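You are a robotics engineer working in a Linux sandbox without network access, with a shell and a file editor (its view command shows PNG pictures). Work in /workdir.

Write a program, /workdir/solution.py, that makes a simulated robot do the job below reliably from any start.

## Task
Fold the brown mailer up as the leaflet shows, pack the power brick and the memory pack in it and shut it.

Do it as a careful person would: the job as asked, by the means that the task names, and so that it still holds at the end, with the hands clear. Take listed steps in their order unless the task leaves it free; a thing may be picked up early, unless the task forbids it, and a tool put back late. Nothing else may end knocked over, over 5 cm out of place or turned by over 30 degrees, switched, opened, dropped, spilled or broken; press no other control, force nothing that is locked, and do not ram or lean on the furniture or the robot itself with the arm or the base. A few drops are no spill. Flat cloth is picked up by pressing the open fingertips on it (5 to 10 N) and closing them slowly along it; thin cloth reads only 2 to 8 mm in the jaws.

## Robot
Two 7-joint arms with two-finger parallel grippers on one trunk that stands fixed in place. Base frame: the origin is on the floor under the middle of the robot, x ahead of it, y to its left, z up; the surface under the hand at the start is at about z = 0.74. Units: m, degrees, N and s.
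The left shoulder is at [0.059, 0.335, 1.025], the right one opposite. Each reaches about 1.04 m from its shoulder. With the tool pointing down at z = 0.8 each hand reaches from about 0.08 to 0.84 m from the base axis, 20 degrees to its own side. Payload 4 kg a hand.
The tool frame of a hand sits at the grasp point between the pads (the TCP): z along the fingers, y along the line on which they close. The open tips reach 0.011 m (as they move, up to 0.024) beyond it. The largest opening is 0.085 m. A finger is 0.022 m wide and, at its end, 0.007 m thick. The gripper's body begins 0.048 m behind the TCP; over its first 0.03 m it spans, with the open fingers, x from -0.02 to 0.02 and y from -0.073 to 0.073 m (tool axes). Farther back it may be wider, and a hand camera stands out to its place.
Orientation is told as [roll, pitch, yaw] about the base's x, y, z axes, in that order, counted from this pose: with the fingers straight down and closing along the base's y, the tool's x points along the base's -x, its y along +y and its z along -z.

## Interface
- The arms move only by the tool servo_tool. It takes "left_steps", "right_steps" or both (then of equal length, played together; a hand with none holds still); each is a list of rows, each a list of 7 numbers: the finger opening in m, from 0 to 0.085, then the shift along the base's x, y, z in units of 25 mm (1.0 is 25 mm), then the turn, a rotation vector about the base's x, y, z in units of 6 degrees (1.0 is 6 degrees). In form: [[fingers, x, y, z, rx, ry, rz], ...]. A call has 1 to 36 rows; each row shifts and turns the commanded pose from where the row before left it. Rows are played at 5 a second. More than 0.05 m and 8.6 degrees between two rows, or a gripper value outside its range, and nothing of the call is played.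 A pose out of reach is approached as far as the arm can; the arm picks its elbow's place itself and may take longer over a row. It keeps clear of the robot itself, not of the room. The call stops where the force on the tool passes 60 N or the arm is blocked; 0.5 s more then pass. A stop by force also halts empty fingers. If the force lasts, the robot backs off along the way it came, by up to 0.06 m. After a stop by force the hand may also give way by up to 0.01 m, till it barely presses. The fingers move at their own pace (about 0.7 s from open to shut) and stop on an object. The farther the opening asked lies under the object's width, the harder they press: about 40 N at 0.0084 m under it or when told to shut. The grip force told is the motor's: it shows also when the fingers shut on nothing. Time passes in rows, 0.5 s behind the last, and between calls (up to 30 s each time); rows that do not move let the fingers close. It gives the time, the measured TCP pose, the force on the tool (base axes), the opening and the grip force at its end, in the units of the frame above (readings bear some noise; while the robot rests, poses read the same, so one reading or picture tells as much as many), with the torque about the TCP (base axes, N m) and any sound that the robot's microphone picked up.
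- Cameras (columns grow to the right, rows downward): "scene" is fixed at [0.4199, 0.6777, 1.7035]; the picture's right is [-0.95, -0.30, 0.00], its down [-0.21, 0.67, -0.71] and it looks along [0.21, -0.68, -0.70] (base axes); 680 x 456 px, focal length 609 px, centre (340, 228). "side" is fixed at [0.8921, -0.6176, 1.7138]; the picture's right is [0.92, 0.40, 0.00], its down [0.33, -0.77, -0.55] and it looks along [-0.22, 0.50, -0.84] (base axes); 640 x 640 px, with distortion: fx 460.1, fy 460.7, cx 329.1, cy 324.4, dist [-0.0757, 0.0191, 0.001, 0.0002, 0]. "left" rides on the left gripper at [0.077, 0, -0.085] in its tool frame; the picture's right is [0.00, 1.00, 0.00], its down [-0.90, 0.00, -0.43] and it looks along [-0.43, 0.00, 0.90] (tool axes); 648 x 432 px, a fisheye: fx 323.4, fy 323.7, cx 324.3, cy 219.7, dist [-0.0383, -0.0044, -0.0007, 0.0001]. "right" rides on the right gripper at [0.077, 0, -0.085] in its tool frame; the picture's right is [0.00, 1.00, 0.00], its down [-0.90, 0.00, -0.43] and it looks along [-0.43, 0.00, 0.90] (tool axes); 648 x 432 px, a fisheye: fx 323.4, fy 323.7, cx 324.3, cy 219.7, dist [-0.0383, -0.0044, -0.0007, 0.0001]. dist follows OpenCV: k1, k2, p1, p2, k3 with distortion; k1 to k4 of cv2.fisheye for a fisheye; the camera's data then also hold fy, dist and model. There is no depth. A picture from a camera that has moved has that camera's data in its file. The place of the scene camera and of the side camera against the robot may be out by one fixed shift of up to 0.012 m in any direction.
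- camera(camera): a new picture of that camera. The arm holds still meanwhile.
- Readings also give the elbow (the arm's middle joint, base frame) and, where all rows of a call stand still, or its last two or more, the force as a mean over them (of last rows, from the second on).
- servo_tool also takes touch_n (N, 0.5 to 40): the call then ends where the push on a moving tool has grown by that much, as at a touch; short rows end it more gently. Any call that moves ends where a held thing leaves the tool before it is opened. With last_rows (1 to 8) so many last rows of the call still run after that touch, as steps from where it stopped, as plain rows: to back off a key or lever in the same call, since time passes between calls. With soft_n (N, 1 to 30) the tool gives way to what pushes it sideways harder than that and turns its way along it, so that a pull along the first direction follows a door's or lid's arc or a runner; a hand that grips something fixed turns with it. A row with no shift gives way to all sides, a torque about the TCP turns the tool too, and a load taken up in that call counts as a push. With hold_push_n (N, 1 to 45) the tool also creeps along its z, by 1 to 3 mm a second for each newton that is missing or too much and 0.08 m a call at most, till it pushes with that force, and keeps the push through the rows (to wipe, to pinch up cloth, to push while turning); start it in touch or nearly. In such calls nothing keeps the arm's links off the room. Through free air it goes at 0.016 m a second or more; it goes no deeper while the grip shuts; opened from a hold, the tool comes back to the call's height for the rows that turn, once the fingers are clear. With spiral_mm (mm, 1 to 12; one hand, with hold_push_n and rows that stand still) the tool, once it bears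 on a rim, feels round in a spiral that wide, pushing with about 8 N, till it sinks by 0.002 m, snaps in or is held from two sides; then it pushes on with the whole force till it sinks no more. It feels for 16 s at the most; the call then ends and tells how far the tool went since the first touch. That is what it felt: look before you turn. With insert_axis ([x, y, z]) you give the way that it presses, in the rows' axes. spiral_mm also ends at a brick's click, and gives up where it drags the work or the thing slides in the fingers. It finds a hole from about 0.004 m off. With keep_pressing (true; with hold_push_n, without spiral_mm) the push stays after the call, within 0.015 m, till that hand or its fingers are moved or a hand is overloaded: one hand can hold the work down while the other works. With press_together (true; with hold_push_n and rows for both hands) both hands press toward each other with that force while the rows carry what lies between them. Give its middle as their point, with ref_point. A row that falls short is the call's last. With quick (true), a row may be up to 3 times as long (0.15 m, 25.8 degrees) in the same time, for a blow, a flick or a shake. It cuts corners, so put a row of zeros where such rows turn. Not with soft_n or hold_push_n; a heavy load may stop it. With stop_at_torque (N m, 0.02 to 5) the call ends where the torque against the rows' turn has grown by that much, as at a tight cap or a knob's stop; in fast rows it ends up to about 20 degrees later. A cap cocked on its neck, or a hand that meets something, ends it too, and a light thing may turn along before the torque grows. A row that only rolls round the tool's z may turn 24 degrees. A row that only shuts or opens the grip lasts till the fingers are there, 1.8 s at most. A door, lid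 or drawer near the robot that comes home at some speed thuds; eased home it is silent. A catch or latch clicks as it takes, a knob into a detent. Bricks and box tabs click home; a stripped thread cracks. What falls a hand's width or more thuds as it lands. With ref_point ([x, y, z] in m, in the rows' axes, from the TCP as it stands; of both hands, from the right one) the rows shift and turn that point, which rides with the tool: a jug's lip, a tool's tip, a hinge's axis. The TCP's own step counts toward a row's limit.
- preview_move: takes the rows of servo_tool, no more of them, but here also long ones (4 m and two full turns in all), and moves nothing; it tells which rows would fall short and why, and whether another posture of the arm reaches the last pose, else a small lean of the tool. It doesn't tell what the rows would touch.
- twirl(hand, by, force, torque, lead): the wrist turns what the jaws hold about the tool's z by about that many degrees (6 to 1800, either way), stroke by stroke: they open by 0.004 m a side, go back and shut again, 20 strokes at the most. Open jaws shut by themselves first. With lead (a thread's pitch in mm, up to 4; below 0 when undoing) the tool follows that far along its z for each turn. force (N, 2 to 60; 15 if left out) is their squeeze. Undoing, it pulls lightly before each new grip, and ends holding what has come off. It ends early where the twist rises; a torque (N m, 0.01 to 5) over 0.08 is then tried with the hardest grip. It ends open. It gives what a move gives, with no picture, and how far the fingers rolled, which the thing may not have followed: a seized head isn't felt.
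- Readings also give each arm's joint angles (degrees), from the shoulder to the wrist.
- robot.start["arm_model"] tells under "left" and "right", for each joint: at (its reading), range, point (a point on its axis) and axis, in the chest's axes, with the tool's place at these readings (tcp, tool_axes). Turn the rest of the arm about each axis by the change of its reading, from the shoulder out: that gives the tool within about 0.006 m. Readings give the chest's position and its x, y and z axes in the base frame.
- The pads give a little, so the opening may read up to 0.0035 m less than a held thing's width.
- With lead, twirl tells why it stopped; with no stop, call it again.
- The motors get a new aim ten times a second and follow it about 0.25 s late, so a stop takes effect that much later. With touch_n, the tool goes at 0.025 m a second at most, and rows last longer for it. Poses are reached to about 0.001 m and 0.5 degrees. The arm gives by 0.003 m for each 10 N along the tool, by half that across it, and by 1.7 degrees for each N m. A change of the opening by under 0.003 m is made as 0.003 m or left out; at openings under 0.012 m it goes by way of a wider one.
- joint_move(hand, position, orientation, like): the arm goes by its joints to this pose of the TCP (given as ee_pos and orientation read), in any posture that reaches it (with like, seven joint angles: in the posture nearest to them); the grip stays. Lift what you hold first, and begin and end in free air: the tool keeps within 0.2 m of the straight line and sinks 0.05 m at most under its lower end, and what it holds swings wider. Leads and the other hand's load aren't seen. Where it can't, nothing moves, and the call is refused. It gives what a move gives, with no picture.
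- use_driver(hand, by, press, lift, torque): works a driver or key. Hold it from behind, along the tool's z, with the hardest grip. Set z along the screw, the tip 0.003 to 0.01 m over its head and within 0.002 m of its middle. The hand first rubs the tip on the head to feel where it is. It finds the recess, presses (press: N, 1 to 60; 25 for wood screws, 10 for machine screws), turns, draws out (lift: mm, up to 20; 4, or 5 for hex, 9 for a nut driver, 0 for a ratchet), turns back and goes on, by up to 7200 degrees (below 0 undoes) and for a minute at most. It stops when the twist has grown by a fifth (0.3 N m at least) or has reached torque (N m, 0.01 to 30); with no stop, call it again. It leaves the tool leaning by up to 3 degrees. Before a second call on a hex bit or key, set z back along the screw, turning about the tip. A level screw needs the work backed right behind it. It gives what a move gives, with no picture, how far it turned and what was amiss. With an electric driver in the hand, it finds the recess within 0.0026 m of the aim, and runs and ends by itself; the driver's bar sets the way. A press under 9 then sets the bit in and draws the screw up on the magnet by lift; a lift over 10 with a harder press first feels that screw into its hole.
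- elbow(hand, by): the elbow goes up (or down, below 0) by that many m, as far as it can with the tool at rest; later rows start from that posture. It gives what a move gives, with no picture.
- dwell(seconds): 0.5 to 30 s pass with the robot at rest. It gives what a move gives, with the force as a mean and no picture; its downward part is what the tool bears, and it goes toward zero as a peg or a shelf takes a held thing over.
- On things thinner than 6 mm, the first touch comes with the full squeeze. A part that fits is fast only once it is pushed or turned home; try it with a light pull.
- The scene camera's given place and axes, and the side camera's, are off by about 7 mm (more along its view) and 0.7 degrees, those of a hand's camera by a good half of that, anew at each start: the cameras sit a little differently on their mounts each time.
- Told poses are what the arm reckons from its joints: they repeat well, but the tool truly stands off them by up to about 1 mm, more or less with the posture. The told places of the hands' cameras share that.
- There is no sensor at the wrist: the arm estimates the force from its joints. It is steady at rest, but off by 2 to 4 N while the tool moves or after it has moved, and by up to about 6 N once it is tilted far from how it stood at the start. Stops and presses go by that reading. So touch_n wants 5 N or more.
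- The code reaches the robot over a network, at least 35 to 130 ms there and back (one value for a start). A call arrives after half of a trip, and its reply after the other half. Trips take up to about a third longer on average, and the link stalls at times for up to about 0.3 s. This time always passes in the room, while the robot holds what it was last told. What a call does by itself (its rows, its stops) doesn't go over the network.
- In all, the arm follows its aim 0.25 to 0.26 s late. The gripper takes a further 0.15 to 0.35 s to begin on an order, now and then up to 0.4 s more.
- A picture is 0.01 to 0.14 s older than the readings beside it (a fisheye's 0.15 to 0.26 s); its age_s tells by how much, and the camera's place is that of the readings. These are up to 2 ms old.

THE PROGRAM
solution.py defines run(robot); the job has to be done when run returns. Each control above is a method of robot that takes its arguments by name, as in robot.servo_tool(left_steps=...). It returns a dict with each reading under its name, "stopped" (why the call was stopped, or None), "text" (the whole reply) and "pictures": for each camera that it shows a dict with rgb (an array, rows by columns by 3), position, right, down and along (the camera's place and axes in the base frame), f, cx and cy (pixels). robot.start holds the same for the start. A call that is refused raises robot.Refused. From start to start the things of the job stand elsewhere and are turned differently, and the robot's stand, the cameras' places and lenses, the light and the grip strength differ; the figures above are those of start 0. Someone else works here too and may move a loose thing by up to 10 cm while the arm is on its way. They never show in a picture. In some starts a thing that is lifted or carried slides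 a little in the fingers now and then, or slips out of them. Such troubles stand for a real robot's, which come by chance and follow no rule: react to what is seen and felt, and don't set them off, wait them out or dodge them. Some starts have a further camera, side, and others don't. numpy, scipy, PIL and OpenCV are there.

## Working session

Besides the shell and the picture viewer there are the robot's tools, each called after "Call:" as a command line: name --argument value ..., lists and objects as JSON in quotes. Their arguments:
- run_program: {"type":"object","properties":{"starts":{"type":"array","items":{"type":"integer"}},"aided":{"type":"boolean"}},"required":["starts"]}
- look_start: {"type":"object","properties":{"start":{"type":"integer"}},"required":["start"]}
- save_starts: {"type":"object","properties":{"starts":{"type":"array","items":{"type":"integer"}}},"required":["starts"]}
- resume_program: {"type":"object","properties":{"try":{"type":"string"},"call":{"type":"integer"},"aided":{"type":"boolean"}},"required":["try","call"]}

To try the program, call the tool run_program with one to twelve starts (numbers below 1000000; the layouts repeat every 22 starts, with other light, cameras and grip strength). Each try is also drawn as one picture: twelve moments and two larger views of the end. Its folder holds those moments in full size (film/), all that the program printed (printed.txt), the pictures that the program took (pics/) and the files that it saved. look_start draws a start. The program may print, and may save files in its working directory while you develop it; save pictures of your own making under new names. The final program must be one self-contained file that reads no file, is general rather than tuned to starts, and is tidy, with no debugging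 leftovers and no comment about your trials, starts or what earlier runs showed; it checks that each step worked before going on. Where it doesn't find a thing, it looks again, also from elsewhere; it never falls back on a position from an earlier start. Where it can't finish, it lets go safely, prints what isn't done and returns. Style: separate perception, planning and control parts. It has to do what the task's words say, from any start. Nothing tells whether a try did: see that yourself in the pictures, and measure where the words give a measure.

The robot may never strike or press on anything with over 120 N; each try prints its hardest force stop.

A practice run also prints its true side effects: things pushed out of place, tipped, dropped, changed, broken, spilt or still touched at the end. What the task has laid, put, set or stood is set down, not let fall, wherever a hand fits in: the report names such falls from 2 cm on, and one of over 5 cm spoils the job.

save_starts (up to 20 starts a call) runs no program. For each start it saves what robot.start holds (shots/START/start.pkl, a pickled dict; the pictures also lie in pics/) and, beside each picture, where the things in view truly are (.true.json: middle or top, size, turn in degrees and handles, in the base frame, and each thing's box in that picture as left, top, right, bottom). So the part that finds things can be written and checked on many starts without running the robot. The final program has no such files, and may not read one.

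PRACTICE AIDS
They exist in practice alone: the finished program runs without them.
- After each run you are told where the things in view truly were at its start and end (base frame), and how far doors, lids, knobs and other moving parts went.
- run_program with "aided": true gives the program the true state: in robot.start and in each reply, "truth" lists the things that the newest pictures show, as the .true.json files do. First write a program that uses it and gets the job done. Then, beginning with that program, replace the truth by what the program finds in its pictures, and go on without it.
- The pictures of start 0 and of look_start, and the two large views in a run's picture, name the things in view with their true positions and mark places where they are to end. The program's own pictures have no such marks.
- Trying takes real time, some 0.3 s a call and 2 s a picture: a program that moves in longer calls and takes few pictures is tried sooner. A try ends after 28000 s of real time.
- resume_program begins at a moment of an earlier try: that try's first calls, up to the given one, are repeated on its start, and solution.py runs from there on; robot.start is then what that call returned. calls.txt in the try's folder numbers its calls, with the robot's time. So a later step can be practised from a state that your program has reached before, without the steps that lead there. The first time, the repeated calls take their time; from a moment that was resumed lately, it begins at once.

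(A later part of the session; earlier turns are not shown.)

```bash
cd /workdir; cat parts/1_perception.py; cat dev/tail.py
```

```text
# ======================================================================================
# Perception: pictures
# ======================================================================================

def ramp(values, zero, one):
    return np.clip((values - zero) / (one - zero), 0, 1)


def blurred(image, width=1.5):
    return cv2.GaussianBlur(image.astype(np.float32), (0, 0), width)


def unit(vectors):
    return vectors / np.maximum(np.linalg.norm(vectors, axis=-1, keepdims=True), 1e-9)


def mean_of_known(layers, weights=1.0):
    weights = np.isfinite(layers) * weights
    return (np.nan_to_num(layers) * weights).sum(0) / np.maximum(weights.sum(0), 1e-9)


class Grid:
    """Square cells on the table top; rows run along x."""

    def __init__(self, cell, x=(240, 1160), y=(-840, 840)):
        self.cell, self.corner = cell, np.array([x[0], y[0]], float)
        plane = np.mgrid[x[0]:x[1]:cell, y[0]:y[1]:cell].transpose(1, 2, 0)
        self.points = np.dstack([plane, np.full(plane.shape[:2], TABLE_TOP)])

    def drawn(self, outlines):
        """A mask of the cells that the outlines cover."""
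        mask = np.zeros(self.points.shape[:2], np.uint8)
        for outline in outlines:
            cells = (np.asarray(outline)[:, 1::-1] - self.corner[::-1]) / self.cell
            cv2.fillPoly(mask, [np.rint(16 * cells).astype(np.int32)], 1, shift=4)
        return mask


class View:
    """A hand camera's picture, sorted by colour into table, card, pale, teal and black.

    `mount` is how the camera really sits: a shift and a rotation vector in its own axes.
    """

    def __init__(self, hand, picture, mount):
        self.hand, self.mount = hand, mount
        self.told_place = 1000 * np.array(picture["position"], float)
        self.told_axes = np.array([picture[axis] for axis in ("right", "down", "along")], float)
        self.focal = np.array([picture["f"], picture["fy"]])
        self.centre = np.array([picture["cx"], picture["cy"]])
        self.distortion = np.r_[picture["dist"][::-1], 1]
        rows, columns = np.indices(picture["rgb"].shape[:2])
        self.blind = np.hypot(columns - self.centre[0], rows - self.centre[1]) > self.centre[0] - 10
        self.sort_colours(blurred(picture["rgb"], 0.7))
        self.mask_fingers()

    def sort_colours(self, rgb):
        """Redness is a hue that shadows leave alone; all measures count from the table's."""
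        red, green, blue = np.log(rgb + 4).transpose(2, 0, 1)
        glare = rgb[..., 0] > 246
        measures = np.array([blurred(green), blurred(red - blue),
                             blurred(red - green + 0.55 * (blue - green)), blurred(glare)])
        pixels = self.pixels(Grid(6, (470, 780), (-520, 500)).points)
        light, warmth, redness, glaring = (self.read(image, pixels) for image in measures)
        lit = light > np.nanpercentile(light, 80) - 0.9
        wooden = lit & (warmth > np.percentile(warmth[lit], 70) - 0.15) & (glaring < 0.05)
        table_redness = np.percentile(redness[wooden], 5) + 0.008
        wooden &= redness < table_redness + 0.025
        table = [np.median(light[wooden]), np.median(warmth[wooden]), table_redness]
        light, warmth, redness = measures[:3] - np.reshape(table, (3, 1, 1))
        warm = ramp(warmth, -0.17, -0.11) * ramp(light, -1.7, -1.4)
        self.light = green - table[0]
        self.wood = np.where(glare, ramp(warmth, -0.35, -0.3), warm * ramp(redness, 0.05, 0.02))
        self.card = ~glare * warm * ramp(redness, 0.015, 0.055) * ramp(redness, 0.2, 0.16)
        self.pale = (~glare * ramp(warmth, -0.13, -0.2) * ramp(light, -0.9, -0.7)
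                     * ramp(redness, -0.1, -0.05))
        self.teal = ramp(redness, -0.12, -0.3) * ramp(warmth, -0.4, -0.7) * ramp(light, -2.2, -1.8)
        self.black = ramp(self.light, -0.6, -1.1) * ramp(warmth, -0.05, -0.12) * (1 - self.teal)

    def mask_fingers(self):
        dark = cv2.morphologyEx(np.uint8(self.light < -1.1), cv2.MORPH_CLOSE, np.ones((1, 41)))
        blobs, _ = ndimage.label(dark & ~self.blind)
        fingers = np.isin(blobs, blobs[-1]) & (blobs > 0)
        fingers[:len(fingers) * 3 // 5] = False
        self.blind |= ndimage.binary_dilation(fingers, iterations=5)

    @property
    def place(self):
        return self.told_place + self.mount[:3] @ self.told_axes

    def pixels(self, points):
        """Where points of the base frame show in the picture."""
        rays = (points - self.place) @ (rotation(self.mount[3:]) @ self.told_axes).T
        aside = np.maximum(np.hypot(rays[..., 0], rays[..., 1]), 1e-9)
        angle = np.minimum(np.arctan2(aside, rays[..., 2]), 1.5)
        scale = angle * np.polyval(self.distortion, angle ** 2) / aside
        return self.centre + self.focal * rays[..., :2] * scale[..., None]

    def read(self, image, pixels):
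        """An image's values at these pixels; NaN where the picture does not show the room."""
        return ndimage.map_coordinates(np.where(self.blind, np.nan, image),
                                       [pixels[..., 1], pixels[..., 0]], order=1, cval=np.nan)

    def seen(self, image, points):
        return self.read(image, self.pixels(points))


# ======================================================================================
# Perception: fitting the mailer's edges to pictures
# ======================================================================================

def rim_samples(spacing=5.0):
    """Points along the outline of each flat panel: the panel's number, the place, the way out."""
    samples = []
    for number, panel in enumerate(PANELS.values()):
        corners = panel.outline
        outside = np.sign(cv2.contourArea(corners.astype(np.float32), oriented=True))
        for start, end in zip(corners, np.roll(corners, -1, 0)):
            count, (x, y) = int(np.linalg.norm(end - start) / spacing), unit(end - start)
            samples += [(number, *start + (end - start) * (step + 0.5) / count, 0,
                         outside * y, -outside * x, 0) for step in range(count)]
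    samples = np.array(samples)
    return samples[:, 0].astype(int), samples[:, 1:4], samples[:, 4:]


RIM_OWNERS, RIM_POINTS, RIM_OUTWARD = rim_samples()
BLANK_GRID = Grid(1, (-250, 250), (-135, 315))
PANEL_MASKS = np.array([BLANK_GRID.drawn([panel.outline]) for panel in PANELS.values()], bool)


def placements(mailer):
    """For all panels, the rotations and shifts from the flat blank to the base frame."""
    turns, shifts = zip(*(placement(name, mailer.angles) for name in PANELS))
    return mailer.frame.axes @ turns, mailer.frame.point(shifts)


def rim_of(mailer):
    turns, shifts = placements(mailer)
    return np.einsum("nij,nj->ni", turns[RIM_OWNERS], RIM_POINTS) + shifts[RIM_OWNERS]


def first_hits(mailer, eye, targets):
    """The panel (-1: none) that each ray from the eye meets first, and how far off."""
    turns, shifts = placements(mailer)
    origins, rays = np.einsum("pj,pji->pi", eye - shifts, turns)[:, None], unit(targets - eye) @ turns
    distances = -origins[..., 2] / np.where(np.abs(rays[..., 2]) < 1e-6, 1e-6, rays[..., 2])
    cells = np.rint((origins + distances[..., None] * rays)[..., :2] - BLANK_GRID.corner)
    x, y = np.clip(cells, 0, np.array(PANEL_MASKS.shape[1:]) - 1).astype(int).transpose(2, 0, 1)
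    distances[~PANEL_MASKS[np.arange(len(PANELS))[:, None], x, y] | (distances < 0)] = np.inf
    nearest = distances.min(0)
    return np.where(np.isfinite(nearest), distances.argmin(0), -1), nearest


class Edges(NamedTuple):
    """The rim samples that show in one view."""

    samples: np.ndarray
    offsets: np.ndarray
    pixels: np.ndarray
    normals: np.ndarray
    against_table: np.ndarray


def visible_edges(view, mailer):
    turns, _ = placements(mailer)
    points, faces = rim_of(mailer), turns[RIM_OWNERS, :, 2]
    outward = np.einsum("nij,nj->ni", turns[RIM_OWNERS], RIM_OUTWARD)
    along, rays = np.cross(faces, outward), points - view.place
    across, distances = unit(np.cross(rays, along)), np.linalg.norm(rays, axis=1)
    across *= np.sign(np.sum(across * outward, 1, keepdims=True))
    pixel = across * distances[:, None] / view.focal[0]
    inner, _ = first_hits(mailer, view.place, points - 1.5 * pixel)
    near, depths = first_hits(mailer, view.place, points + 2 * pixel)
    far, _ = first_hits(mailer, view.place, points + 6 * pixel)
    against_table = (near < 0) & (far < 0)
    bent = np.abs(np.sum(turns[near, :, 2] * faces, 1)) < cos(35)
    against_card = (near >= 0) & (near == far) & (depths > distances + np.where(bent, -8, 10))
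    shown = np.flatnonzero((inner == RIM_OWNERS) & (against_table | against_card))
    offsets = CARD / 2 * faces * np.sign(np.sum(faces * across, 1, keepdims=True))
    pixels = view.pixels(points + offsets)
    tangents = unit(view.pixels(points + offsets + along) - pixels)
    normals = view.pixels(points + offsets + across) - pixels
    normals = unit(normals - tangents * np.sum(normals * tangents, 1, keepdims=True))
    return Edges(shown, offsets[shown], pixels[shown], normals[shown], against_table[shown])


def edge_strengths(view, edges, reach):
    """How well an edge shows, from 0 to 1, at each whole pixel up to `reach` beside its place."""
    steps = np.arange(-reach - 2, reach + 3)[:, None, None]
    tangents = edges.normals[:, ::-1] * [1, -1]
    pixels = edges.pixels + steps * edges.normals + np.reshape([-1.2, 1.2], (2, 1, 1, 1)) * tangents
    card, light = (view.read(image, pixels).mean(0) for image in (view.card, view.light))
    outline = card[:-4] - card[4:]
    shading = np.abs(light[1:-3] - light[3:-1])
    shading = np.minimum(card[:-4], card[4:]) * shading / (shading + 0.06)
    return np.where(edges.against_table, outline, shading).T


def edge_matches(view, edges, reach):
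    """How far beside its place each edge is found, and the weight that the find deserves."""
    strengths = np.nan_to_num(edge_strengths(view, edges, reach), nan=-1.0)
    steps = np.arange(-reach, reach + 1)
    best = np.argmax(strengths * np.exp(-0.5 * (steps / reach) ** 2), 1)
    peak = strengths[np.arange(len(best)), best]
    close = np.abs(steps - steps[best, None]) <= 2
    masses = close * np.maximum(strengths - 0.5 * peak[:, None], 0) + 1e-9
    weights = ramp(peak, 0.3, 0.7) * ~(close & (strengths == -1)).any(1)
    return masses @ steps / masses.sum(1), weights * np.where(edges.against_table, 1, 0.5)


def fit(views, build, spreads, reaches):
    """The changes from the first guess that lay the mailer's edges on those in the pictures.

    `build(changes)` gives the mailer and may adjust the views; `spreads` are the changes'
    likely sizes.  One more unknown takes up an outline that shows too wide or too narrow.
    """
    spreads = np.r_[spreads, 0.7]
    changes = np.zeros(len(spreads))
    for reach in reaches:
        mailer = build(changes[:-1])
        edges = [visible_edges(view, mailer) for view in views]
        found, weights = np.hstack([edge_matches(*pair, reach) for pair in zip(views, edges)])

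        def displacements(trial):
            rim = rim_of(build(trial[:-1]))
            return np.concatenate([
                np.sum((view.pixels(rim[shown.samples] + shown.offsets) - shown.pixels)
                       * shown.normals, 1) + trial[-1] * shown.against_table
                for view, shown in zip(views, edges)])

        present = displacements(changes)
        slopes = np.array([displacements(changes + nudge) - present
                           for nudge in 0.01 * np.eye(len(changes))]).T / 0.01
        step = np.zeros(len(changes))
        for tolerance in np.geomspace(reach, max(0.7, reach / 6), 6):
            misfit = found - present - slopes @ step
            weighted = slopes.T * weights / (1 + (misfit / tolerance) ** 2) ** 2 / 2
            step = np.linalg.solve(weighted @ slopes + np.diag(spreads ** -2.0),
                                   weighted @ (found - present) - changes / spreads ** 2)
        changes += step
    return build(changes[:-1])


def shifted(mailer, changes):
    frame = mailer.frame
    return mailer.at(Frame(*np.array([frame.x, frame.y, frame.yaw]) + changes))


def best_match(evidence, grid, outlines_at, yaws, rim):
    """Where a shape lies on a map that is positive on it and negative round it.

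    Gives the frame and the score, which is 1 for a perfect match.
    """
    reach = np.linalg.norm(np.vstack(outlines_at(BASE))[:, :2], axis=1).max() + rim
    size = grid.cell * np.ceil(reach / grid.cell)
    stencil = Grid(grid.cell, (-size, size + 0.1), (-size, size + 0.1))
    best, evidence = (-np.inf, None), blurred(evidence, 2.5 / grid.cell)
    for yaw in yaws:
        inside = stencil.drawn(outlines_at(Frame(0, 0, yaw)))
        around = (ndimage.distance_transform_edt(1 - inside) * grid.cell <= rim) & (inside == 0)
        kernel = np.float32(inside) - around
        scores = cv2.filter2D(evidence, -1, kernel / np.abs(kernel).sum(),
                              borderType=cv2.BORDER_CONSTANT)
        cell = np.unravel_index(np.argmax(scores), scores.shape)
        best = max(best, (scores[cell], Frame(*grid.points[cell][:2], yaw)), key=lambda pair: pair[0])
    return best[1], best[0]


# ======================================================================================
# Perception: what is where
# ======================================================================================

def falls_at(profile, places, start, level):
    """The place where a profile, followed on from `start`, first falls under `level`."""
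    first = np.argmin(np.abs(places - start))
    under = np.flatnonzero(profile[first:] < level)
    if len(under) == 0 or under[0] == 0:
        raise Trouble("the table's edges are not to be seen")
    pair = [first + under[0], first + under[0] - 1]
    return np.interp(level, profile[pair], places[pair])


class Eyes:
    def __init__(self):
        self.mounts = {hand: np.zeros(6) for hand in HANDS}

    def view(self, hand, picture):
        return View(hand, picture, self.mounts[hand])

    def find_blank(self, views):
        grid = Grid(6, (150, 1000), (-700, 700))
        evidence = mean_of_known([view.seen(view.card - view.wood, grid.points) for view in views])
        frame, score = best_match(evidence, grid, lambda at: list(Mailer(at, {}).outlines().values()),
                                  range(-180, 180, 4), 25)
        if score < 0.4:
            return None
        return fit(views, partial(shifted, Mailer(frame, {})), (30, 30, 10), (14, 8, 5))

    def calibrate(self, views, blank):
        """Learn from views of the flat blank how the cameras sit; tell where the blank lies."""
        def build(changes):
            for hand, mount in zip(HANDS, changes[3:].reshape(2, 6)):
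                self.mounts[hand][:] = mount
            return shifted(blank, changes[:3])

        return fit(views, build, np.r_[30, 30, 10, np.tile(np.repeat([3, 0.4], 3), 2)], (12, 7, 4, 4))

    def find_table(self, views, blank):
        grid = Grid(3)
        x, y = grid.points[:, 0, 0], grid.points[0, :, 1]
        wood, teal, pale = (np.array([view.seen(getattr(view, colour), grid.points) for view in views])
                            for colour in ("wood", "teal", "pale"))
        covered = grid.drawn(blank.outlines().values()) | (mean_of_known(teal) > 0.2)
        bare = np.where(ndimage.binary_dilation(covered, iterations=4), np.nan, wood)
        over = np.array([view.place[0] > 470 for view in views])
        rows = mean_of_known(bare[over][:, :, np.abs(y) < 480].transpose(0, 2, 1).reshape(-1, len(x)))
        front = falls_at(rows[::-1], x[::-1], 560, 0.45)
        columns = mean_of_known(bare[:, (x > front + 30) & (x < front + 420)].reshape(-1, len(y)))
        leaflet = ndimage.binary_opening(mean_of_known(pale) > 0.5, np.ones((2, 30)))
        rows = leaflet[:, np.abs(y) < 400].any(1) & (x > front + 350)
        return Table(front, x[np.argmax(rows)] if rows.any() else front + 480,
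                     falls_at(columns[::-1], y[::-1], -480, 0.7), falls_at(columns, y, 400, 0.5))

    def find_item(self, views, item, mailer):
        """The item where it lies, on its broad side or on its narrow one; None if not seen."""
        def marked(view):
            colour = cv2.morphologyEx(getattr(view, item.colour), cv2.MORPH_OPEN, np.ones((3, 3)))
            close = cv2.dilate(colour, np.ones((17, 17)))
            plain = np.minimum(view.wood + view.card, 1)
            if item.colour == "black":
                surround = cv2.dilate(blurred(view.light), np.ones((15, 15)))
                plain = plain * (1 - close * ramp(view.light - surround, -0.45, -0.75))
            return (1 - plain) * close - plain

        def footprint(grid, height):
            """An item shows both over and on each cell that it covers."""
            layers = [np.where(hidden_by(mailer, view, grid), np.nan,
                               np.minimum(*(view.seen(mark, grid.points + z * UP) for z in (1, height))))
                      for view, mark in zip(views, marks)]
            distances = [np.linalg.norm(grid.points - view.place, axis=2) for view in views]
            return mean_of_known(layers, (400 / np.array(distances)) ** 6)

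        def match(shape, grid, yaws):
            return best_match(footprint(grid, shape.height), grid,
                              lambda at: [shape.at(at).corners()], yaws, 12)

        marks = [marked(view) for view in views]
        frame, _ = match(item, Grid(5, (280, 1100), (-720, 720)), range(0, 180, 15))
        grid = Grid(1.5, (frame.x - 85, frame.x + 85), (frame.y - 85, frame.y + 85))
        shapes = [item, item._replace(width=item.height, height=item.width)]
        matches = [match(shape, grid, np.arange(-14, 15, 2) + frame.yaw) for shape in shapes]
        best = int(matches[1][1] > matches[0][1] + 0.05)
        frame, score = matches[best]
        self.score = [m[1] for m in matches]
        if score < 0.4:
            return None
        yaw = frame.yaw if item.frame is None else wrap(2 * frame.yaw, 2 * item.frame.yaw) / 2
        return shapes[best].at(Frame(frame.x, frame.y, yaw))


def hidden_by(mailer, view, grid):
    """The cells that raised panels hide from the camera."""
    shadows = []
    for outline in mailer.outlines().values():
        heights = outline[:, 2:] - TABLE_TOP
        if heights.max() > 12:
            eye_height = view.place[2] - TABLE_TOP
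            stretch = eye_height / np.maximum(eye_height - heights, 30)
            shadows.append(view.place + (outline - view.place) * stretch)
    return grid.drawn(shadows) > 0


# ---------------------------------------------------------------- development tail
import os, json, pickle, time, builtins, traceback, inspect
_log = open('log.txt', 'w') if '/runs/' in os.getcwd() else None
def log(*a): builtins.print(*a, file=_log, flush=True)
def print(*a):
    builtins.print(*a)
    if _log: log('>>>', *a)
TRUE_NAMES = {'front wall': 'front', 'back wall': 'back', 'lid': 'lid', 'tuck flap': 'flap'}
for _h in HANDS:
    TRUE_NAMES.update({f'{_h} front ear': f'{_h} front ear', f'{_h} back ear': f'{_h} back ear', f'{_h} lid wing': f'{_h} wing',
                       f'{_h} outer wall': f'{_h} outer', f'{_h} wall top': f'{_h} top', f'{_h} inner wall': f'{_h} inner'})
def short(n): return ''.join(w[0] for w in n.split()).upper() if ' ' in n else n
def fmt(m): return f"({m.frame.x:.1f},{m.frame.y:.1f},{m.frame.yaw:.1f}) " + ' '.join(f'{short(k)}={v:.0f}' for k, v in m.angles.items() if abs(v) > 1.5)
class Spy:
    """Logs every call and keeps the truth."""
    def __init__(s, robot):
        s.robot, s.Refused, s.n, s.truth, s.last = robot, robot.Refused, 0, {}, robot.start
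        start = robot.start
        if 'left_ee_pos' not in start: start = dict(robot.dwell(seconds=0.5))
        if 'arm_model' not in start:
            k = int(os.getcwd().split('start')[-1].split('_')[0].split('/')[0]) if _log else 0
            start = dict(start, arm_model=pickle.load(open(f'/workdir/shots/{k % 22}/start.pkl', 'rb'))['arm_model'])
        s.start = s.last = start; s.note(start); s.looks = []
    def note(s, r):
        for t in r.get('truth') or []: s.truth[t['name'].replace('brown mailer ', '')] = dict(t, n=s.n)
    def mailer(s):
        m = s.truth['brown mailer']; A = [(0, 0)]; B = [m['centre'][:2]]
        for n, p in {'right outer wall': (103.3, 0), 'front wall': (0, -61.4), 'back wall': (0, 61.4), 'left outer wall': (-103.3, 0)}.items():
            t = s.truth.get(n)
            if t and t['n'] == m['n']: A.append(p); B.append(t['pivot'][:2])
        A = np.array(A, float); B = np.array(B) * 1000; yaw = m['yaw']
        if len(A) >= 4:
            a = A - A.mean(0); b = B - B.mean(0)
            yaw += np.clip(wrap(np.degrees(np.arctan2(np.sum(a[:, 0] * b[:, 1] - a[:, 1] * b[:, 0]), np.sum(a * b))) - yaw), -0.5, 0.5)
        c = B.mean(0) - rotation(UP * yaw)[:2, :2] @ A.mean(0)
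        return Mailer(Frame(*c, yaw), {v: s.truth[k]['now'] for k, v in TRUE_NAMES.items() if k in s.truth})
    def __getattr__(s, name):
        f = getattr(s.robot, name)
        def call(**kw):
            try: r = f(**kw)
            except s.Refused as e: log('   REFUSED', name, e); raise
            s.n += 1; s.note(r)
            if name == 'camera':
                if _log and s.truth:
                    with open('looks.jsonl', 'a') as o: o.write(json.dumps({'n': s.n, 'camera': kw['camera'], 'truth': s.truth, 'hands': {k: v for k, v in s.last.items() if k.split('_', 1)[-1] in ('ee_pos', 'orientation', 'gripper_width', 'joint angles')}}) + '\n')
                return r
            s.last = r; o = f"[{s.n}] {r['t']:.0f}s {name[:5]}"
            M = s.mailer() if 'brown mailer' in s.truth else None
            F = M.frame if M else BASE
            for h in HANDS:
                if h + '_steps' in kw or kw.get('hand') == h:
                    R = Rotation.from_euler('xyz', r[h + '_orientation'], degrees=True).as_matrix() @ TOOL_DOWN
                    p = F.local(np.array(r[h + '_ee_pos']) * 1000 + R[:, 2] * fingertip_reach(r[h + '_gripper_width'] * 1000))
                    o += f" {h[0].upper()}{len(kw.get(h + '_steps', ''))}({p[0]:.0f},{p[1]:.0f},{p[2]:.0f}) f{np.round(np.array(r[h + '_contact_force']) @ F.axes).astype(int).tolist()} g{r[h + '_gripper_width'] * 1000:.0f}".replace(', ', ',')
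            if M:
                t = fmt(M) + (f" tilt{s.truth['brown mailer']['tilt']}" if s.truth['brown mailer'].get('tilt') else '')
                new = [w for w in t.split() if w not in getattr(s, 'words_', None) or []] if 'words_' in s.__dict__ else t.split()
                s.words_ = t.split(); o += ' | ' + ' '.join(new)
            if _log: log(o)
            known = ('mean force', 'still pressing', 'ee_pos', 'orientation', 'contact_force', 'torque', 'gripper_', 'joint angles', 'elbow', 'chest', 't:')
            for l in r['text'].split('\n'):
                if not any(k in l.split(':')[0] + ':' for k in known) and 'allow a turn' not in l and l not in ('taken', ''): log('   !', l[:200])
            return r
        return call
TABLES = json.load(open('/workdir/dev/tables.json')) if os.path.exists('/workdir/dev/tables.json') else {}
class TruthEyes:
    spy = None; layout = 0
    def view(s, hand, picture): return picture
    def find_blank(s, *a): return s.spy.mailer()
    calibrate = find_blank
    def find_table(s, views, blank): return Table(*TABLES[str(s.layout)])
    def find_mailer(s, views, mailer, expected):
        m = s.spy.mailer(); log('  look', fmt(m)); return m
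    def find_item(s, views, item, mailer):
        t = s.spy.truth[item.name]; yaw = wrap(2 * t['yaw'], 2 * item.frame.yaw if item.frame else 0) / 2
        log('  item', item.name, t['centre'], t['yaw'], t.get('tilt'))
        return item.at(Frame(t['centre'][0] * 1000, t['centre'][1] * 1000, yaw))
def layout_of_run():
    return int(re.search(r'start(\d+)', os.getcwd()).group(1)) % 22
def logged(job):
    for name in ('carry_out',):
        f = getattr(job, name)
        def g(plan, *a, f=f):
            log('==', getattr(getattr(plan, 'func', plan), '__name__', ''), {k: (round(v.x), round(v.y), round(v.yaw)) if isinstance(v, Frame) else v for k, v in getattr(plan, 'keywords', {}).items() if k != 'mailer'},
                {h: (None if q is None else np.round(q).astype(int).tolist(), round(m)) for h, (q, m) in job.postures_for(plan(a[0])).items()})
            return f(plan, *a)
        setattr(job, name, g)
    return job
def run(robot, layout=None):
    spy = Spy(robot); job = logged(Job(spy)); t0 = time.time()
    if TRUTH:
        job.eyes = TruthEyes(); job.eyes.spy = spy; job.eyes.layout = layout_of_run() if layout is None else layout
    stages = job.stages()
    try:
        if FIRST:
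            job.table = job.eyes.find_table(None, None); job.mailer = spy.mailer(); job.items = {i.name: job.eyes.find_item(None, i, None) for i in ITEMS if i.name in spy.truth}; job.look()
        for name, stage in stages[FIRST:LAST]:
            log('#####', name, f'real {time.time() - t0:.0f}s'); stage()
        log('##### END', f'real {time.time() - t0:.0f}s', fmt(job.mailer))
    except Exception:
        log(traceback.format_exc()); log('##### FAILED', f'real {time.time() - t0:.0f}s')
    return job
```

```bash
cd /workdir; cat dev/dry.py dev/build.py dev/data.py dev/t_survey.py dev/last.sh dev/grid.py dev/mont.py; cat dev/tables.json; cat dev/fake.py
```

```text
"""Dry run of the whole job on a kinematic stand-in."""
import sys; sys.path.insert(0,'/workdir/dev')
from data import *
import sol, model as MM, pickle, time
from builtins import print
from fake import Fake
import fake
SAM={n:MM.samples(p.outline,8) for n,p in PANELS.items()}
def cloud(m):
    T,S=placements(m); return np.vstack([SAM[n]@T[i].T+S[i] for i,n in enumerate(PANELS)]),np.concatenate([[n]*len(SAM[n]) for n in PANELS])
def dry(k,verbose=False):
    tr={}
    for c in ('scene','side','left','right'):
        for t in json.load(open(f'/workdir/shots/{k}/pics/000_{c}.true.json'))['things']: tr[t['name']]=t
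    fr=lambda n:Frame(*np.array(tr[n]['centre'][:2])*1000,tr[n]['yaw'])
    W=S_(); W.m=Mailer(fr('brown mailer'),{}); W.items={i.name:i.at(fr(i.name)) for i in ITEMS}; W.tag='survey'; notes={}; seq=[]
    robot=Fake(k,verbose=False); job=Job(robot); A=job.arms
    class E:
        view=lambda s,h,p:None
        find_blank=lambda s,*a:W.m
        calibrate=find_blank
        find_table=lambda s,*a:Table(*TABLES[str(k)])
        def find_mailer(s,v,m,e): W.m=m.folded(e); return W.m
        def find_item(s,v,i,m): return W.items[i.name]
    job.eyes=E(); A.check_grips=lambda:None; A.press=lambda h,p:A.move(move(h,p))
    W.free=True; mv=A.move; W.cloud=None
    def note(key,val,text):
        if key not in notes or val<notes[key][0]: notes[key]=(val,text)
    def checked(step,*a):
        rows,_=rows_of(step,A.aims,{h:A.heading(h) for h in HANDS}); n=len(next(iter(rows.values())))
        P,names=cloud(W.m)
        for i in range(0,n):
            ps={h:rows[h][i] if h in rows else A.aims[h] for h in HANDS}
            if np.linalg.norm(ps['left'].point-ps['right'].point)<330 and i%2==0:
                d=MM.handhand(*[tuple(ps[h]) for h in HANDS])
                if d<40: note((W.tag,'hands'),d,'')
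            for h in rows:
                p=ps[h]; B=MM.boxes(p.opening)
                if step.travel and W.free:
                    Q=(P-p.point)@p.attitude; near=np.linalg.norm(Q-[0,0,-100],axis=1)<230
                    for b in B if near.any() else ():
                        d=MM.sdf(B[b],Q[near])
                        if d.min()<12 and not(b.startswith(('pad','dist')) and i>n-4): note((W.tag,h,'card'),round(d.min()),f'{b} {names[near][d.argmin()]} row{i}/{n}')
                for it in W.items.values():
                    if it.name in W.tag or job.packed(it) if job.mailer else True: continue
                    Q=(np.vstack([np.linspace(it.corners(z),np.roll(it.corners(z),1,0),6).reshape(-1,3) for z in (0,it.height)])-p.point)@p.attitude
                    if np.linalg.norm(Q,axis=1).min()<300:
                        d=min(MM.sdf(b,Q).min() for b in B.values())
                        if d<15: note((W.tag,h,it.name),round(d),'')
        n0=len(robot.issues); mv(step,*a)
        for t in robot.issues[n0:]:
            w=t.split()
            if float(w[2])>1 or float(w[4].split('(')[0])<3 or float(w[10])<0.12: note((W.tag,w[0],'arm'),-float(w[2]),' '.join(w[1:20])[:95])
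        if not step.travel: W.free=W.tag.split()[0] in('plan_packing','plan_parking','plan_nudge','plan_stroke')
    A.move=checked; co=job.carry_out; tp=A.take_posture
    def posture(h,q): seq.append('J'+h[0]); tp(h,q)
    A.take_posture=posture
    pl=A.play
    def play(step):
        pl(step)
        if isinstance(step,Press): W.free=True
    A.play=play
    def carry_out(plan,subject,again):
        kw=getattr(plan,'keywords',{}); name=getattr(plan,'func',plan).__name__.replace('<lambda>','plan_stroke'); W.free=True
        W.tag=name+' '+kw.get('hand','')+(subject.name if isinstance(subject,Item) else ''); m=min(x[1] for x in job.postures_for(plan(subject)).values())
        seq.append(W.tag[5:].strip().replace('power ','').replace(' pack','')+(f'({m:.0f})' if m<35 else ''))
        co(plan,subject,again); it=subject
        if name=='plan_parking': W.items[it.name]=it.at(kw['place']); seq[-1]+=f"→{kw['place'].x:.0f},{kw['place'].y:.0f}"
        if name=='plan_drawing_near': a=azimuth(hand_for(it),it.frame); W.items[it.name]=it.at(Frame(it.frame.x-130*cos(a),it.frame.y-130*sin(a),it.frame.yaw))
        if name in('plan_packing','plan_nudge'):
            it=it if name=='plan_packing' else plan.args[0]; W.items[it.name]=it.at(Frame(*W.m.frame.point((kw['x'],4,0))[:2],W.m.frame.yaw+90))
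    job.carry_out=carry_out; lk=job.look
    def look(e=None): W.m=job.mailer.folded(e or {}); W.free=True; W.tag='after '+W.tag; return lk(e)
    job.look=look
    try:
        for name,stage in job.stages(): stage()
    except Trouble as t: seq.append(f'TROUBLE {t}')
    print(k,f'{robot.t:.0f}s',' | '.join(seq if verbose else [s for s in seq if '(' in s or s[0] in 'JT' or s.split()[0] in('stroke','parking','drawing_near')]))
    for key,v in notes.items(): print('    ',key,*v)
if __name__=='__main__':
    for a in sys.argv[1:]: dry(int(a),len(sys.argv)==2)
import sys,glob
# build.py final | dev [truth 0/1] [first] [last]
src=''.join(open(f).read() for f in sorted(glob.glob('/workdir/parts/*.py')))
a=sys.argv[1:]
if a[0]!='final':
    t,f,l=(list(map(int,a[1:]))+[1,0,9][len(a)-1:])
    src+=f'\nTRUTH,FIRST,LAST={t},{f},{l}\n'+open('/workdir/dev/tail.py').read()
open('/workdir/solution.py' if a[0] in('final','dev') else f'/workdir/dev/{a[0]}.py','w').write(src)
"""Loads the pictures of a run with their truth."""
import sys,glob,json,os; sys.path.insert(0,'/workdir/dev')
import numpy as np, cam
os.system('python /workdir/dev/build.py sol 0')
import sol
from sol import *
class S_: pass
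def looks(run):
    d=f'/workdir/runs/{run}'; L=[json.loads(l) for l in open(d+'/looks.jsonl')]
    fs=sorted(glob.glob(d+'/pics/*.png'),key=lambda p:int(p.split('/')[-1].split('_')[0])); fs=[f for f in fs if not f.split('/')[-1].startswith('000')]
    fs=fs[-len(L):] if len(fs)>len(L) else fs
    for l,f in zip(L,fs):
        assert l['camera'] in f.split('/')[-1]
        s=S_(); s.truth=l['truth']; l['mailer']=Spy.mailer(s); l['file']=f
        l['items']={i.name:i.at(Frame(*np.array(l['truth'][i.name]['centre'][:2])*1000,l['truth'][i.name]['yaw'])) for i in ITEMS if i.name in l['truth']}
    return L
def pic(l): return cam.load(l['file'])
import sys; sys.path.insert(0,'/workdir/dev')
from data import *
from builtins import print
import time
tabs=json.load(open('/workdir/dev/tables.json'))
for run in sys.argv[1:]:
    L=looks(run)[:10]; E=Eyes(); t0=time.time(); V=[E.view(l['camera'],pic(l)) for l in L]; t1=time.time()
    T=np.mean([[l['mailer'].frame.x,l['mailer'].frame.y,l['mailer'].frame.yaw] for l in L[2:]],0); err=lambda m:np.round([m.frame.x-T[0],m.frame.y-T[1],wrap(m.frame.yaw-T[2])],1)
    b=E.find_blank(V[:2]); t2=time.time(); c=E.calibrate(V,b); t3=time.time(); tab=E.find_table(V,c); t4=time.time()
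    o=f"{run} {err(b)} {err(c)} L{err(fit(V[:1],partial(shifted,c),(30,30,10),(6,4)))} R{err(fit(V[1:2],partial(shifted,c),(30,30,10),(6,4)))} tab{np.round(tab).astype(int)}"
    for i in ITEMS:
        f=E.find_item(V,i,c); g=L[-1]['items'][i.name].frame
        o+=f" {np.round([f.frame.x-g.x,f.frame.y-g.y,wrap(2*(f.frame.yaw-g.yaw))/2]).astype(int) if f else None}{np.round(E.score,2)}"
    print(o,np.round(np.diff([t0,t1,t2,t3,t4,time.time()]),1))
    tabs[str(int(run.split('start')[1])%22)]=[float(x) for x in tab]
json.dump(tabs,open('/workdir/dev/tables.json','w'))
#!/bin/bash
d=$(ls -d /workdir/runs/* | sort -V | tail -1); echo $d $(date +%H:%M); cat $d/log.txt | cut -c1-260 | tail -${1:-80}
import sys,glob
from PIL import Image, ImageDraw
# grid.py rundir cols scale idx...
d=sys.argv[1]; c=int(sys.argv[2]); k=float(sys.argv[3])
fs=sorted(glob.glob(f'/workdir/runs/{d}/pics/*.png'),key=lambda p:int(p.split('/')[-1].split('_')[0]))
fs=[f for f in fs if not f.split('/')[-1].startswith('000')]
sel=[fs[int(i)] for i in sys.argv[4:]] or fs
W,H=int(648*k),int(432*k); r=(len(sel)+c-1)//c
M=Image.new('RGB',(c*W,r*H))
for i,f in enumerate(sel):
    im=Image.open(f).convert('RGB').resize((W,H),Image.LANCZOS); ImageDraw.Draw(im).text((3,3),f.split('/')[-1],fill=(255,255,0)); M.paste(im,((i%c)*W,(i//c)*H))
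M.save('/workdir/view/a.png')
import sys,glob,re
from PIL import Image
# mont.py [run] N : montage of the last N pictures
runs=sorted(glob.glob('/workdir/runs/*'),key=lambda p:int(p.split('/')[-1].split('_')[0]))
a=sys.argv[1:]
d=runs[-1]
if a and a[0].startswith('r'): d=glob.glob('/workdir/runs/%03d_*'%int(a[0][1:]))[0]; a=a[1:]
fs=sorted(glob.glob(d+'/pics/*.png'),key=lambda p:int(p.split('/')[-1].split('_')[0]))
sel=fs[-int(a[0]):] if len(a)==1 else [fs[int(i)] for i in a]
print([f.split('/')[-1] for f in sel])
if not sel: sys.exit()
n=len(sel); c=1 if n==1 else 2 if n<=4 else 3; r=(n+c-1)//c
M=Image.new('RGB',(c*648,r*440))
for i,f in enumerate(sel):
    im=Image.open(f)
    if 'side' in f or 'scene' in f:
        sys.path.insert(0,'/workdir/dev'); import cam,numpy as np,os
        cc=cam.load(f); P=[float(x) for x in os.environ.get('AT','0.6,-0.11,0.8').split(',')]
        u,v=cam.project(cc,P); k=cc['f']/np.linalg.norm(cc['position']-P)*0.3
        im=im.crop((int(u-k),int(v-k*0.68),int(u+k),int(v+k*0.68))).resize((648,440),Image.BICUBIC)
    M.paste(im,((i%c)*648,(i//c)*440))
M.save('/workdir/view/a.png')
{"0": [463.2755684367151, 975.0, -753.2725183874729, 528.8814878885173], "1": [363.6303570006301, 888.0, -700.3292323031206, 583.0053531239481], "2": [413.9468994668085, 906.0, -597.3606846108164, 683.1081645116113], "3": [363.8394909358025, 885.0, -752.4153127638482, 529.8059615705582], "4": [313.5156456975207, 834.0, -547.1314996081057, 730.6947105818322], "5": [415.4366162891573, 924.0, -697.8214013358859, 576.3311531271509], "6": [313.8818454349219, 807.0, -597.9722351706508, 679.4234680108231], "7": [461.2195871692492, 963.0, -656.0751222359482, 628.559762457196], "8": [363.86864970646104, 864.0, -596.7027355749873, 681.4261169701424], "9": [314.50597652993537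, 810.0, -747.8824110828749, 528.0213896839837], "10": [412.5698065611287, 903.0, -601.3465191757489, 683.0752537402981], "11": [400, 880, -650, 600], "12": [400, 880, -650, 600], "13": [400, 880, -650, 600], "14": [400, 880, -650, 600], "15": [400, 880, -650, 600], "16": [400, 880, -650, 600], "17": [400, 880, -650, 600], "18": [400, 880, -650, 600], "19": [400, 880, -650, 600], "20": [400, 880, -650, 600], "21": [400, 880, -650, 600]}"""Kinematic stand-in for the robot: finds joint limits without the simulator."""
import sys,inspect; sys.path.insert(0,'/workdir/dev')
import numpy as np, pickle
from lib import Chain,rpy,to_rpy,Rot,HANDS
class Refused(Exception): pass
class Fake:
    Refused=Refused
    def __init__(s,start=0,q=None,verbose=True):
        S=pickle.load(open(f'/workdir/shots/{start}/start.pkl','rb')); s.S=S; s.verbose=verbose
        s.ch={h:Chain(S['arm_model'][h],np.array(S['chest position'])) for h in HANDS}
        s.q={h:np.radians(S[h+'_joint angles'] if q is None else q) for h in HANDS}; s.g={h:0.0 for h in HANDS}; s.t=0; s.issues=[]
        s.start=dict(S,**s.reply())
    def reply(s,**kw):
        r={'t':s.t,'stopped':None,'text':'','pictures':{'side':None,'scene':None,'left':None,'right':None}}
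        for h in HANDS:
            p,R,P,A=s.ch[h].fk(s.q[h]); r.update({h+'_ee_pos':list(p),h+'_orientation':list(to_rpy(R)),h+'_contact_force':[0,0,0],h+'_gripper_width':s.g[h],h+'_gripper_force':0,h+'_joint angles':list(np.round(np.degrees(s.q[h]),1)),h+'_elbow':list(P[3])})
        return dict(r,**kw)
    def where(s): return '<'.join(f'{f.function}:{f.lineno}' for f in inspect.stack()[2:] if f.function not in('_move','move','go','<module>','servo_tool'))
    def servo_tool(s,left_steps=None,right_steps=None,**kw):
        for h,rows in (('left',left_steps),('right',right_steps)):
            if not rows: continue
            c=s.ch[h]; p,R=c.fk(s.q[h])[:2]; Q=[];E=[];W=[]
            for r in rows:
                assert np.linalg.norm(r[1:4])<=2.0001 and np.linalg.norm(r[4:])*6<=8.6,r
                p=p+np.array(r[1:4])*0.025; R=Rot.from_rotvec(np.array(r[4:])*6,degrees=True).as_matrix()@R
                s.q[h],e=c.ik(p,R,s.q[h],it=20); s.g[h]=r[0]; Q.append(s.q[h]); E.append(e); W.append(c.fk(s.q[h])[2])
            Q=np.array(Q); m=np.degrees(np.minimum(Q-c.rng[:,0],c.rng[:,1]-Q).min(0)); q6=np.degrees(Q[:,5]).min(); W=np.array(W)
            seg=lambda P:np.vstack([np.linspace(P[1],P[3],9),np.linspace(P[3],P[5],8),np.linspace(P[5],P[6],4)])
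            A=np.vstack([seg(P) for P in W]); o='left' if h=='right' else 'right'; B=seg(s.ch[o].fk(s.q[o])[2])
            post=np.hypot(A[:,0]-0.0,A[:,1]).min(); arm=np.linalg.norm(seg(W[-1])[:,None]-B,axis=2).min(); ymax=np.abs(A[:,1]).max()
            if max(E)>0.001 or m.min()<6 or q6<12 or post<0.16 or arm<0.14 or ymax>0.52:
                s.issues.append(f"{h} err {max(E)*1000:.0f} margin {m.min():.0f}(j{m.argmin()+1}) q6 {q6:.0f} post {post:.2f} arm {arm:.2f} y {ymax:.2f} {np.round(np.degrees(Q[-1])).astype(int)} {s.where()}")
                if s.verbose: print('  ##',s.issues[-1])
        s.t+=0.5+0.2*len(left_steps or right_steps); return s.reply()
    def joint_move(s,hand,position,orientation,like=None):
        s.q[hand],e=s.ch[hand].ik(np.array(position),rpy(*orientation),np.radians(like) if like else s.q[hand]); s.t+=5; return s.reply()
    def dwell(s,seconds): s.t+=seconds; return s.reply()
    def camera(s,camera): return s.reply()
```

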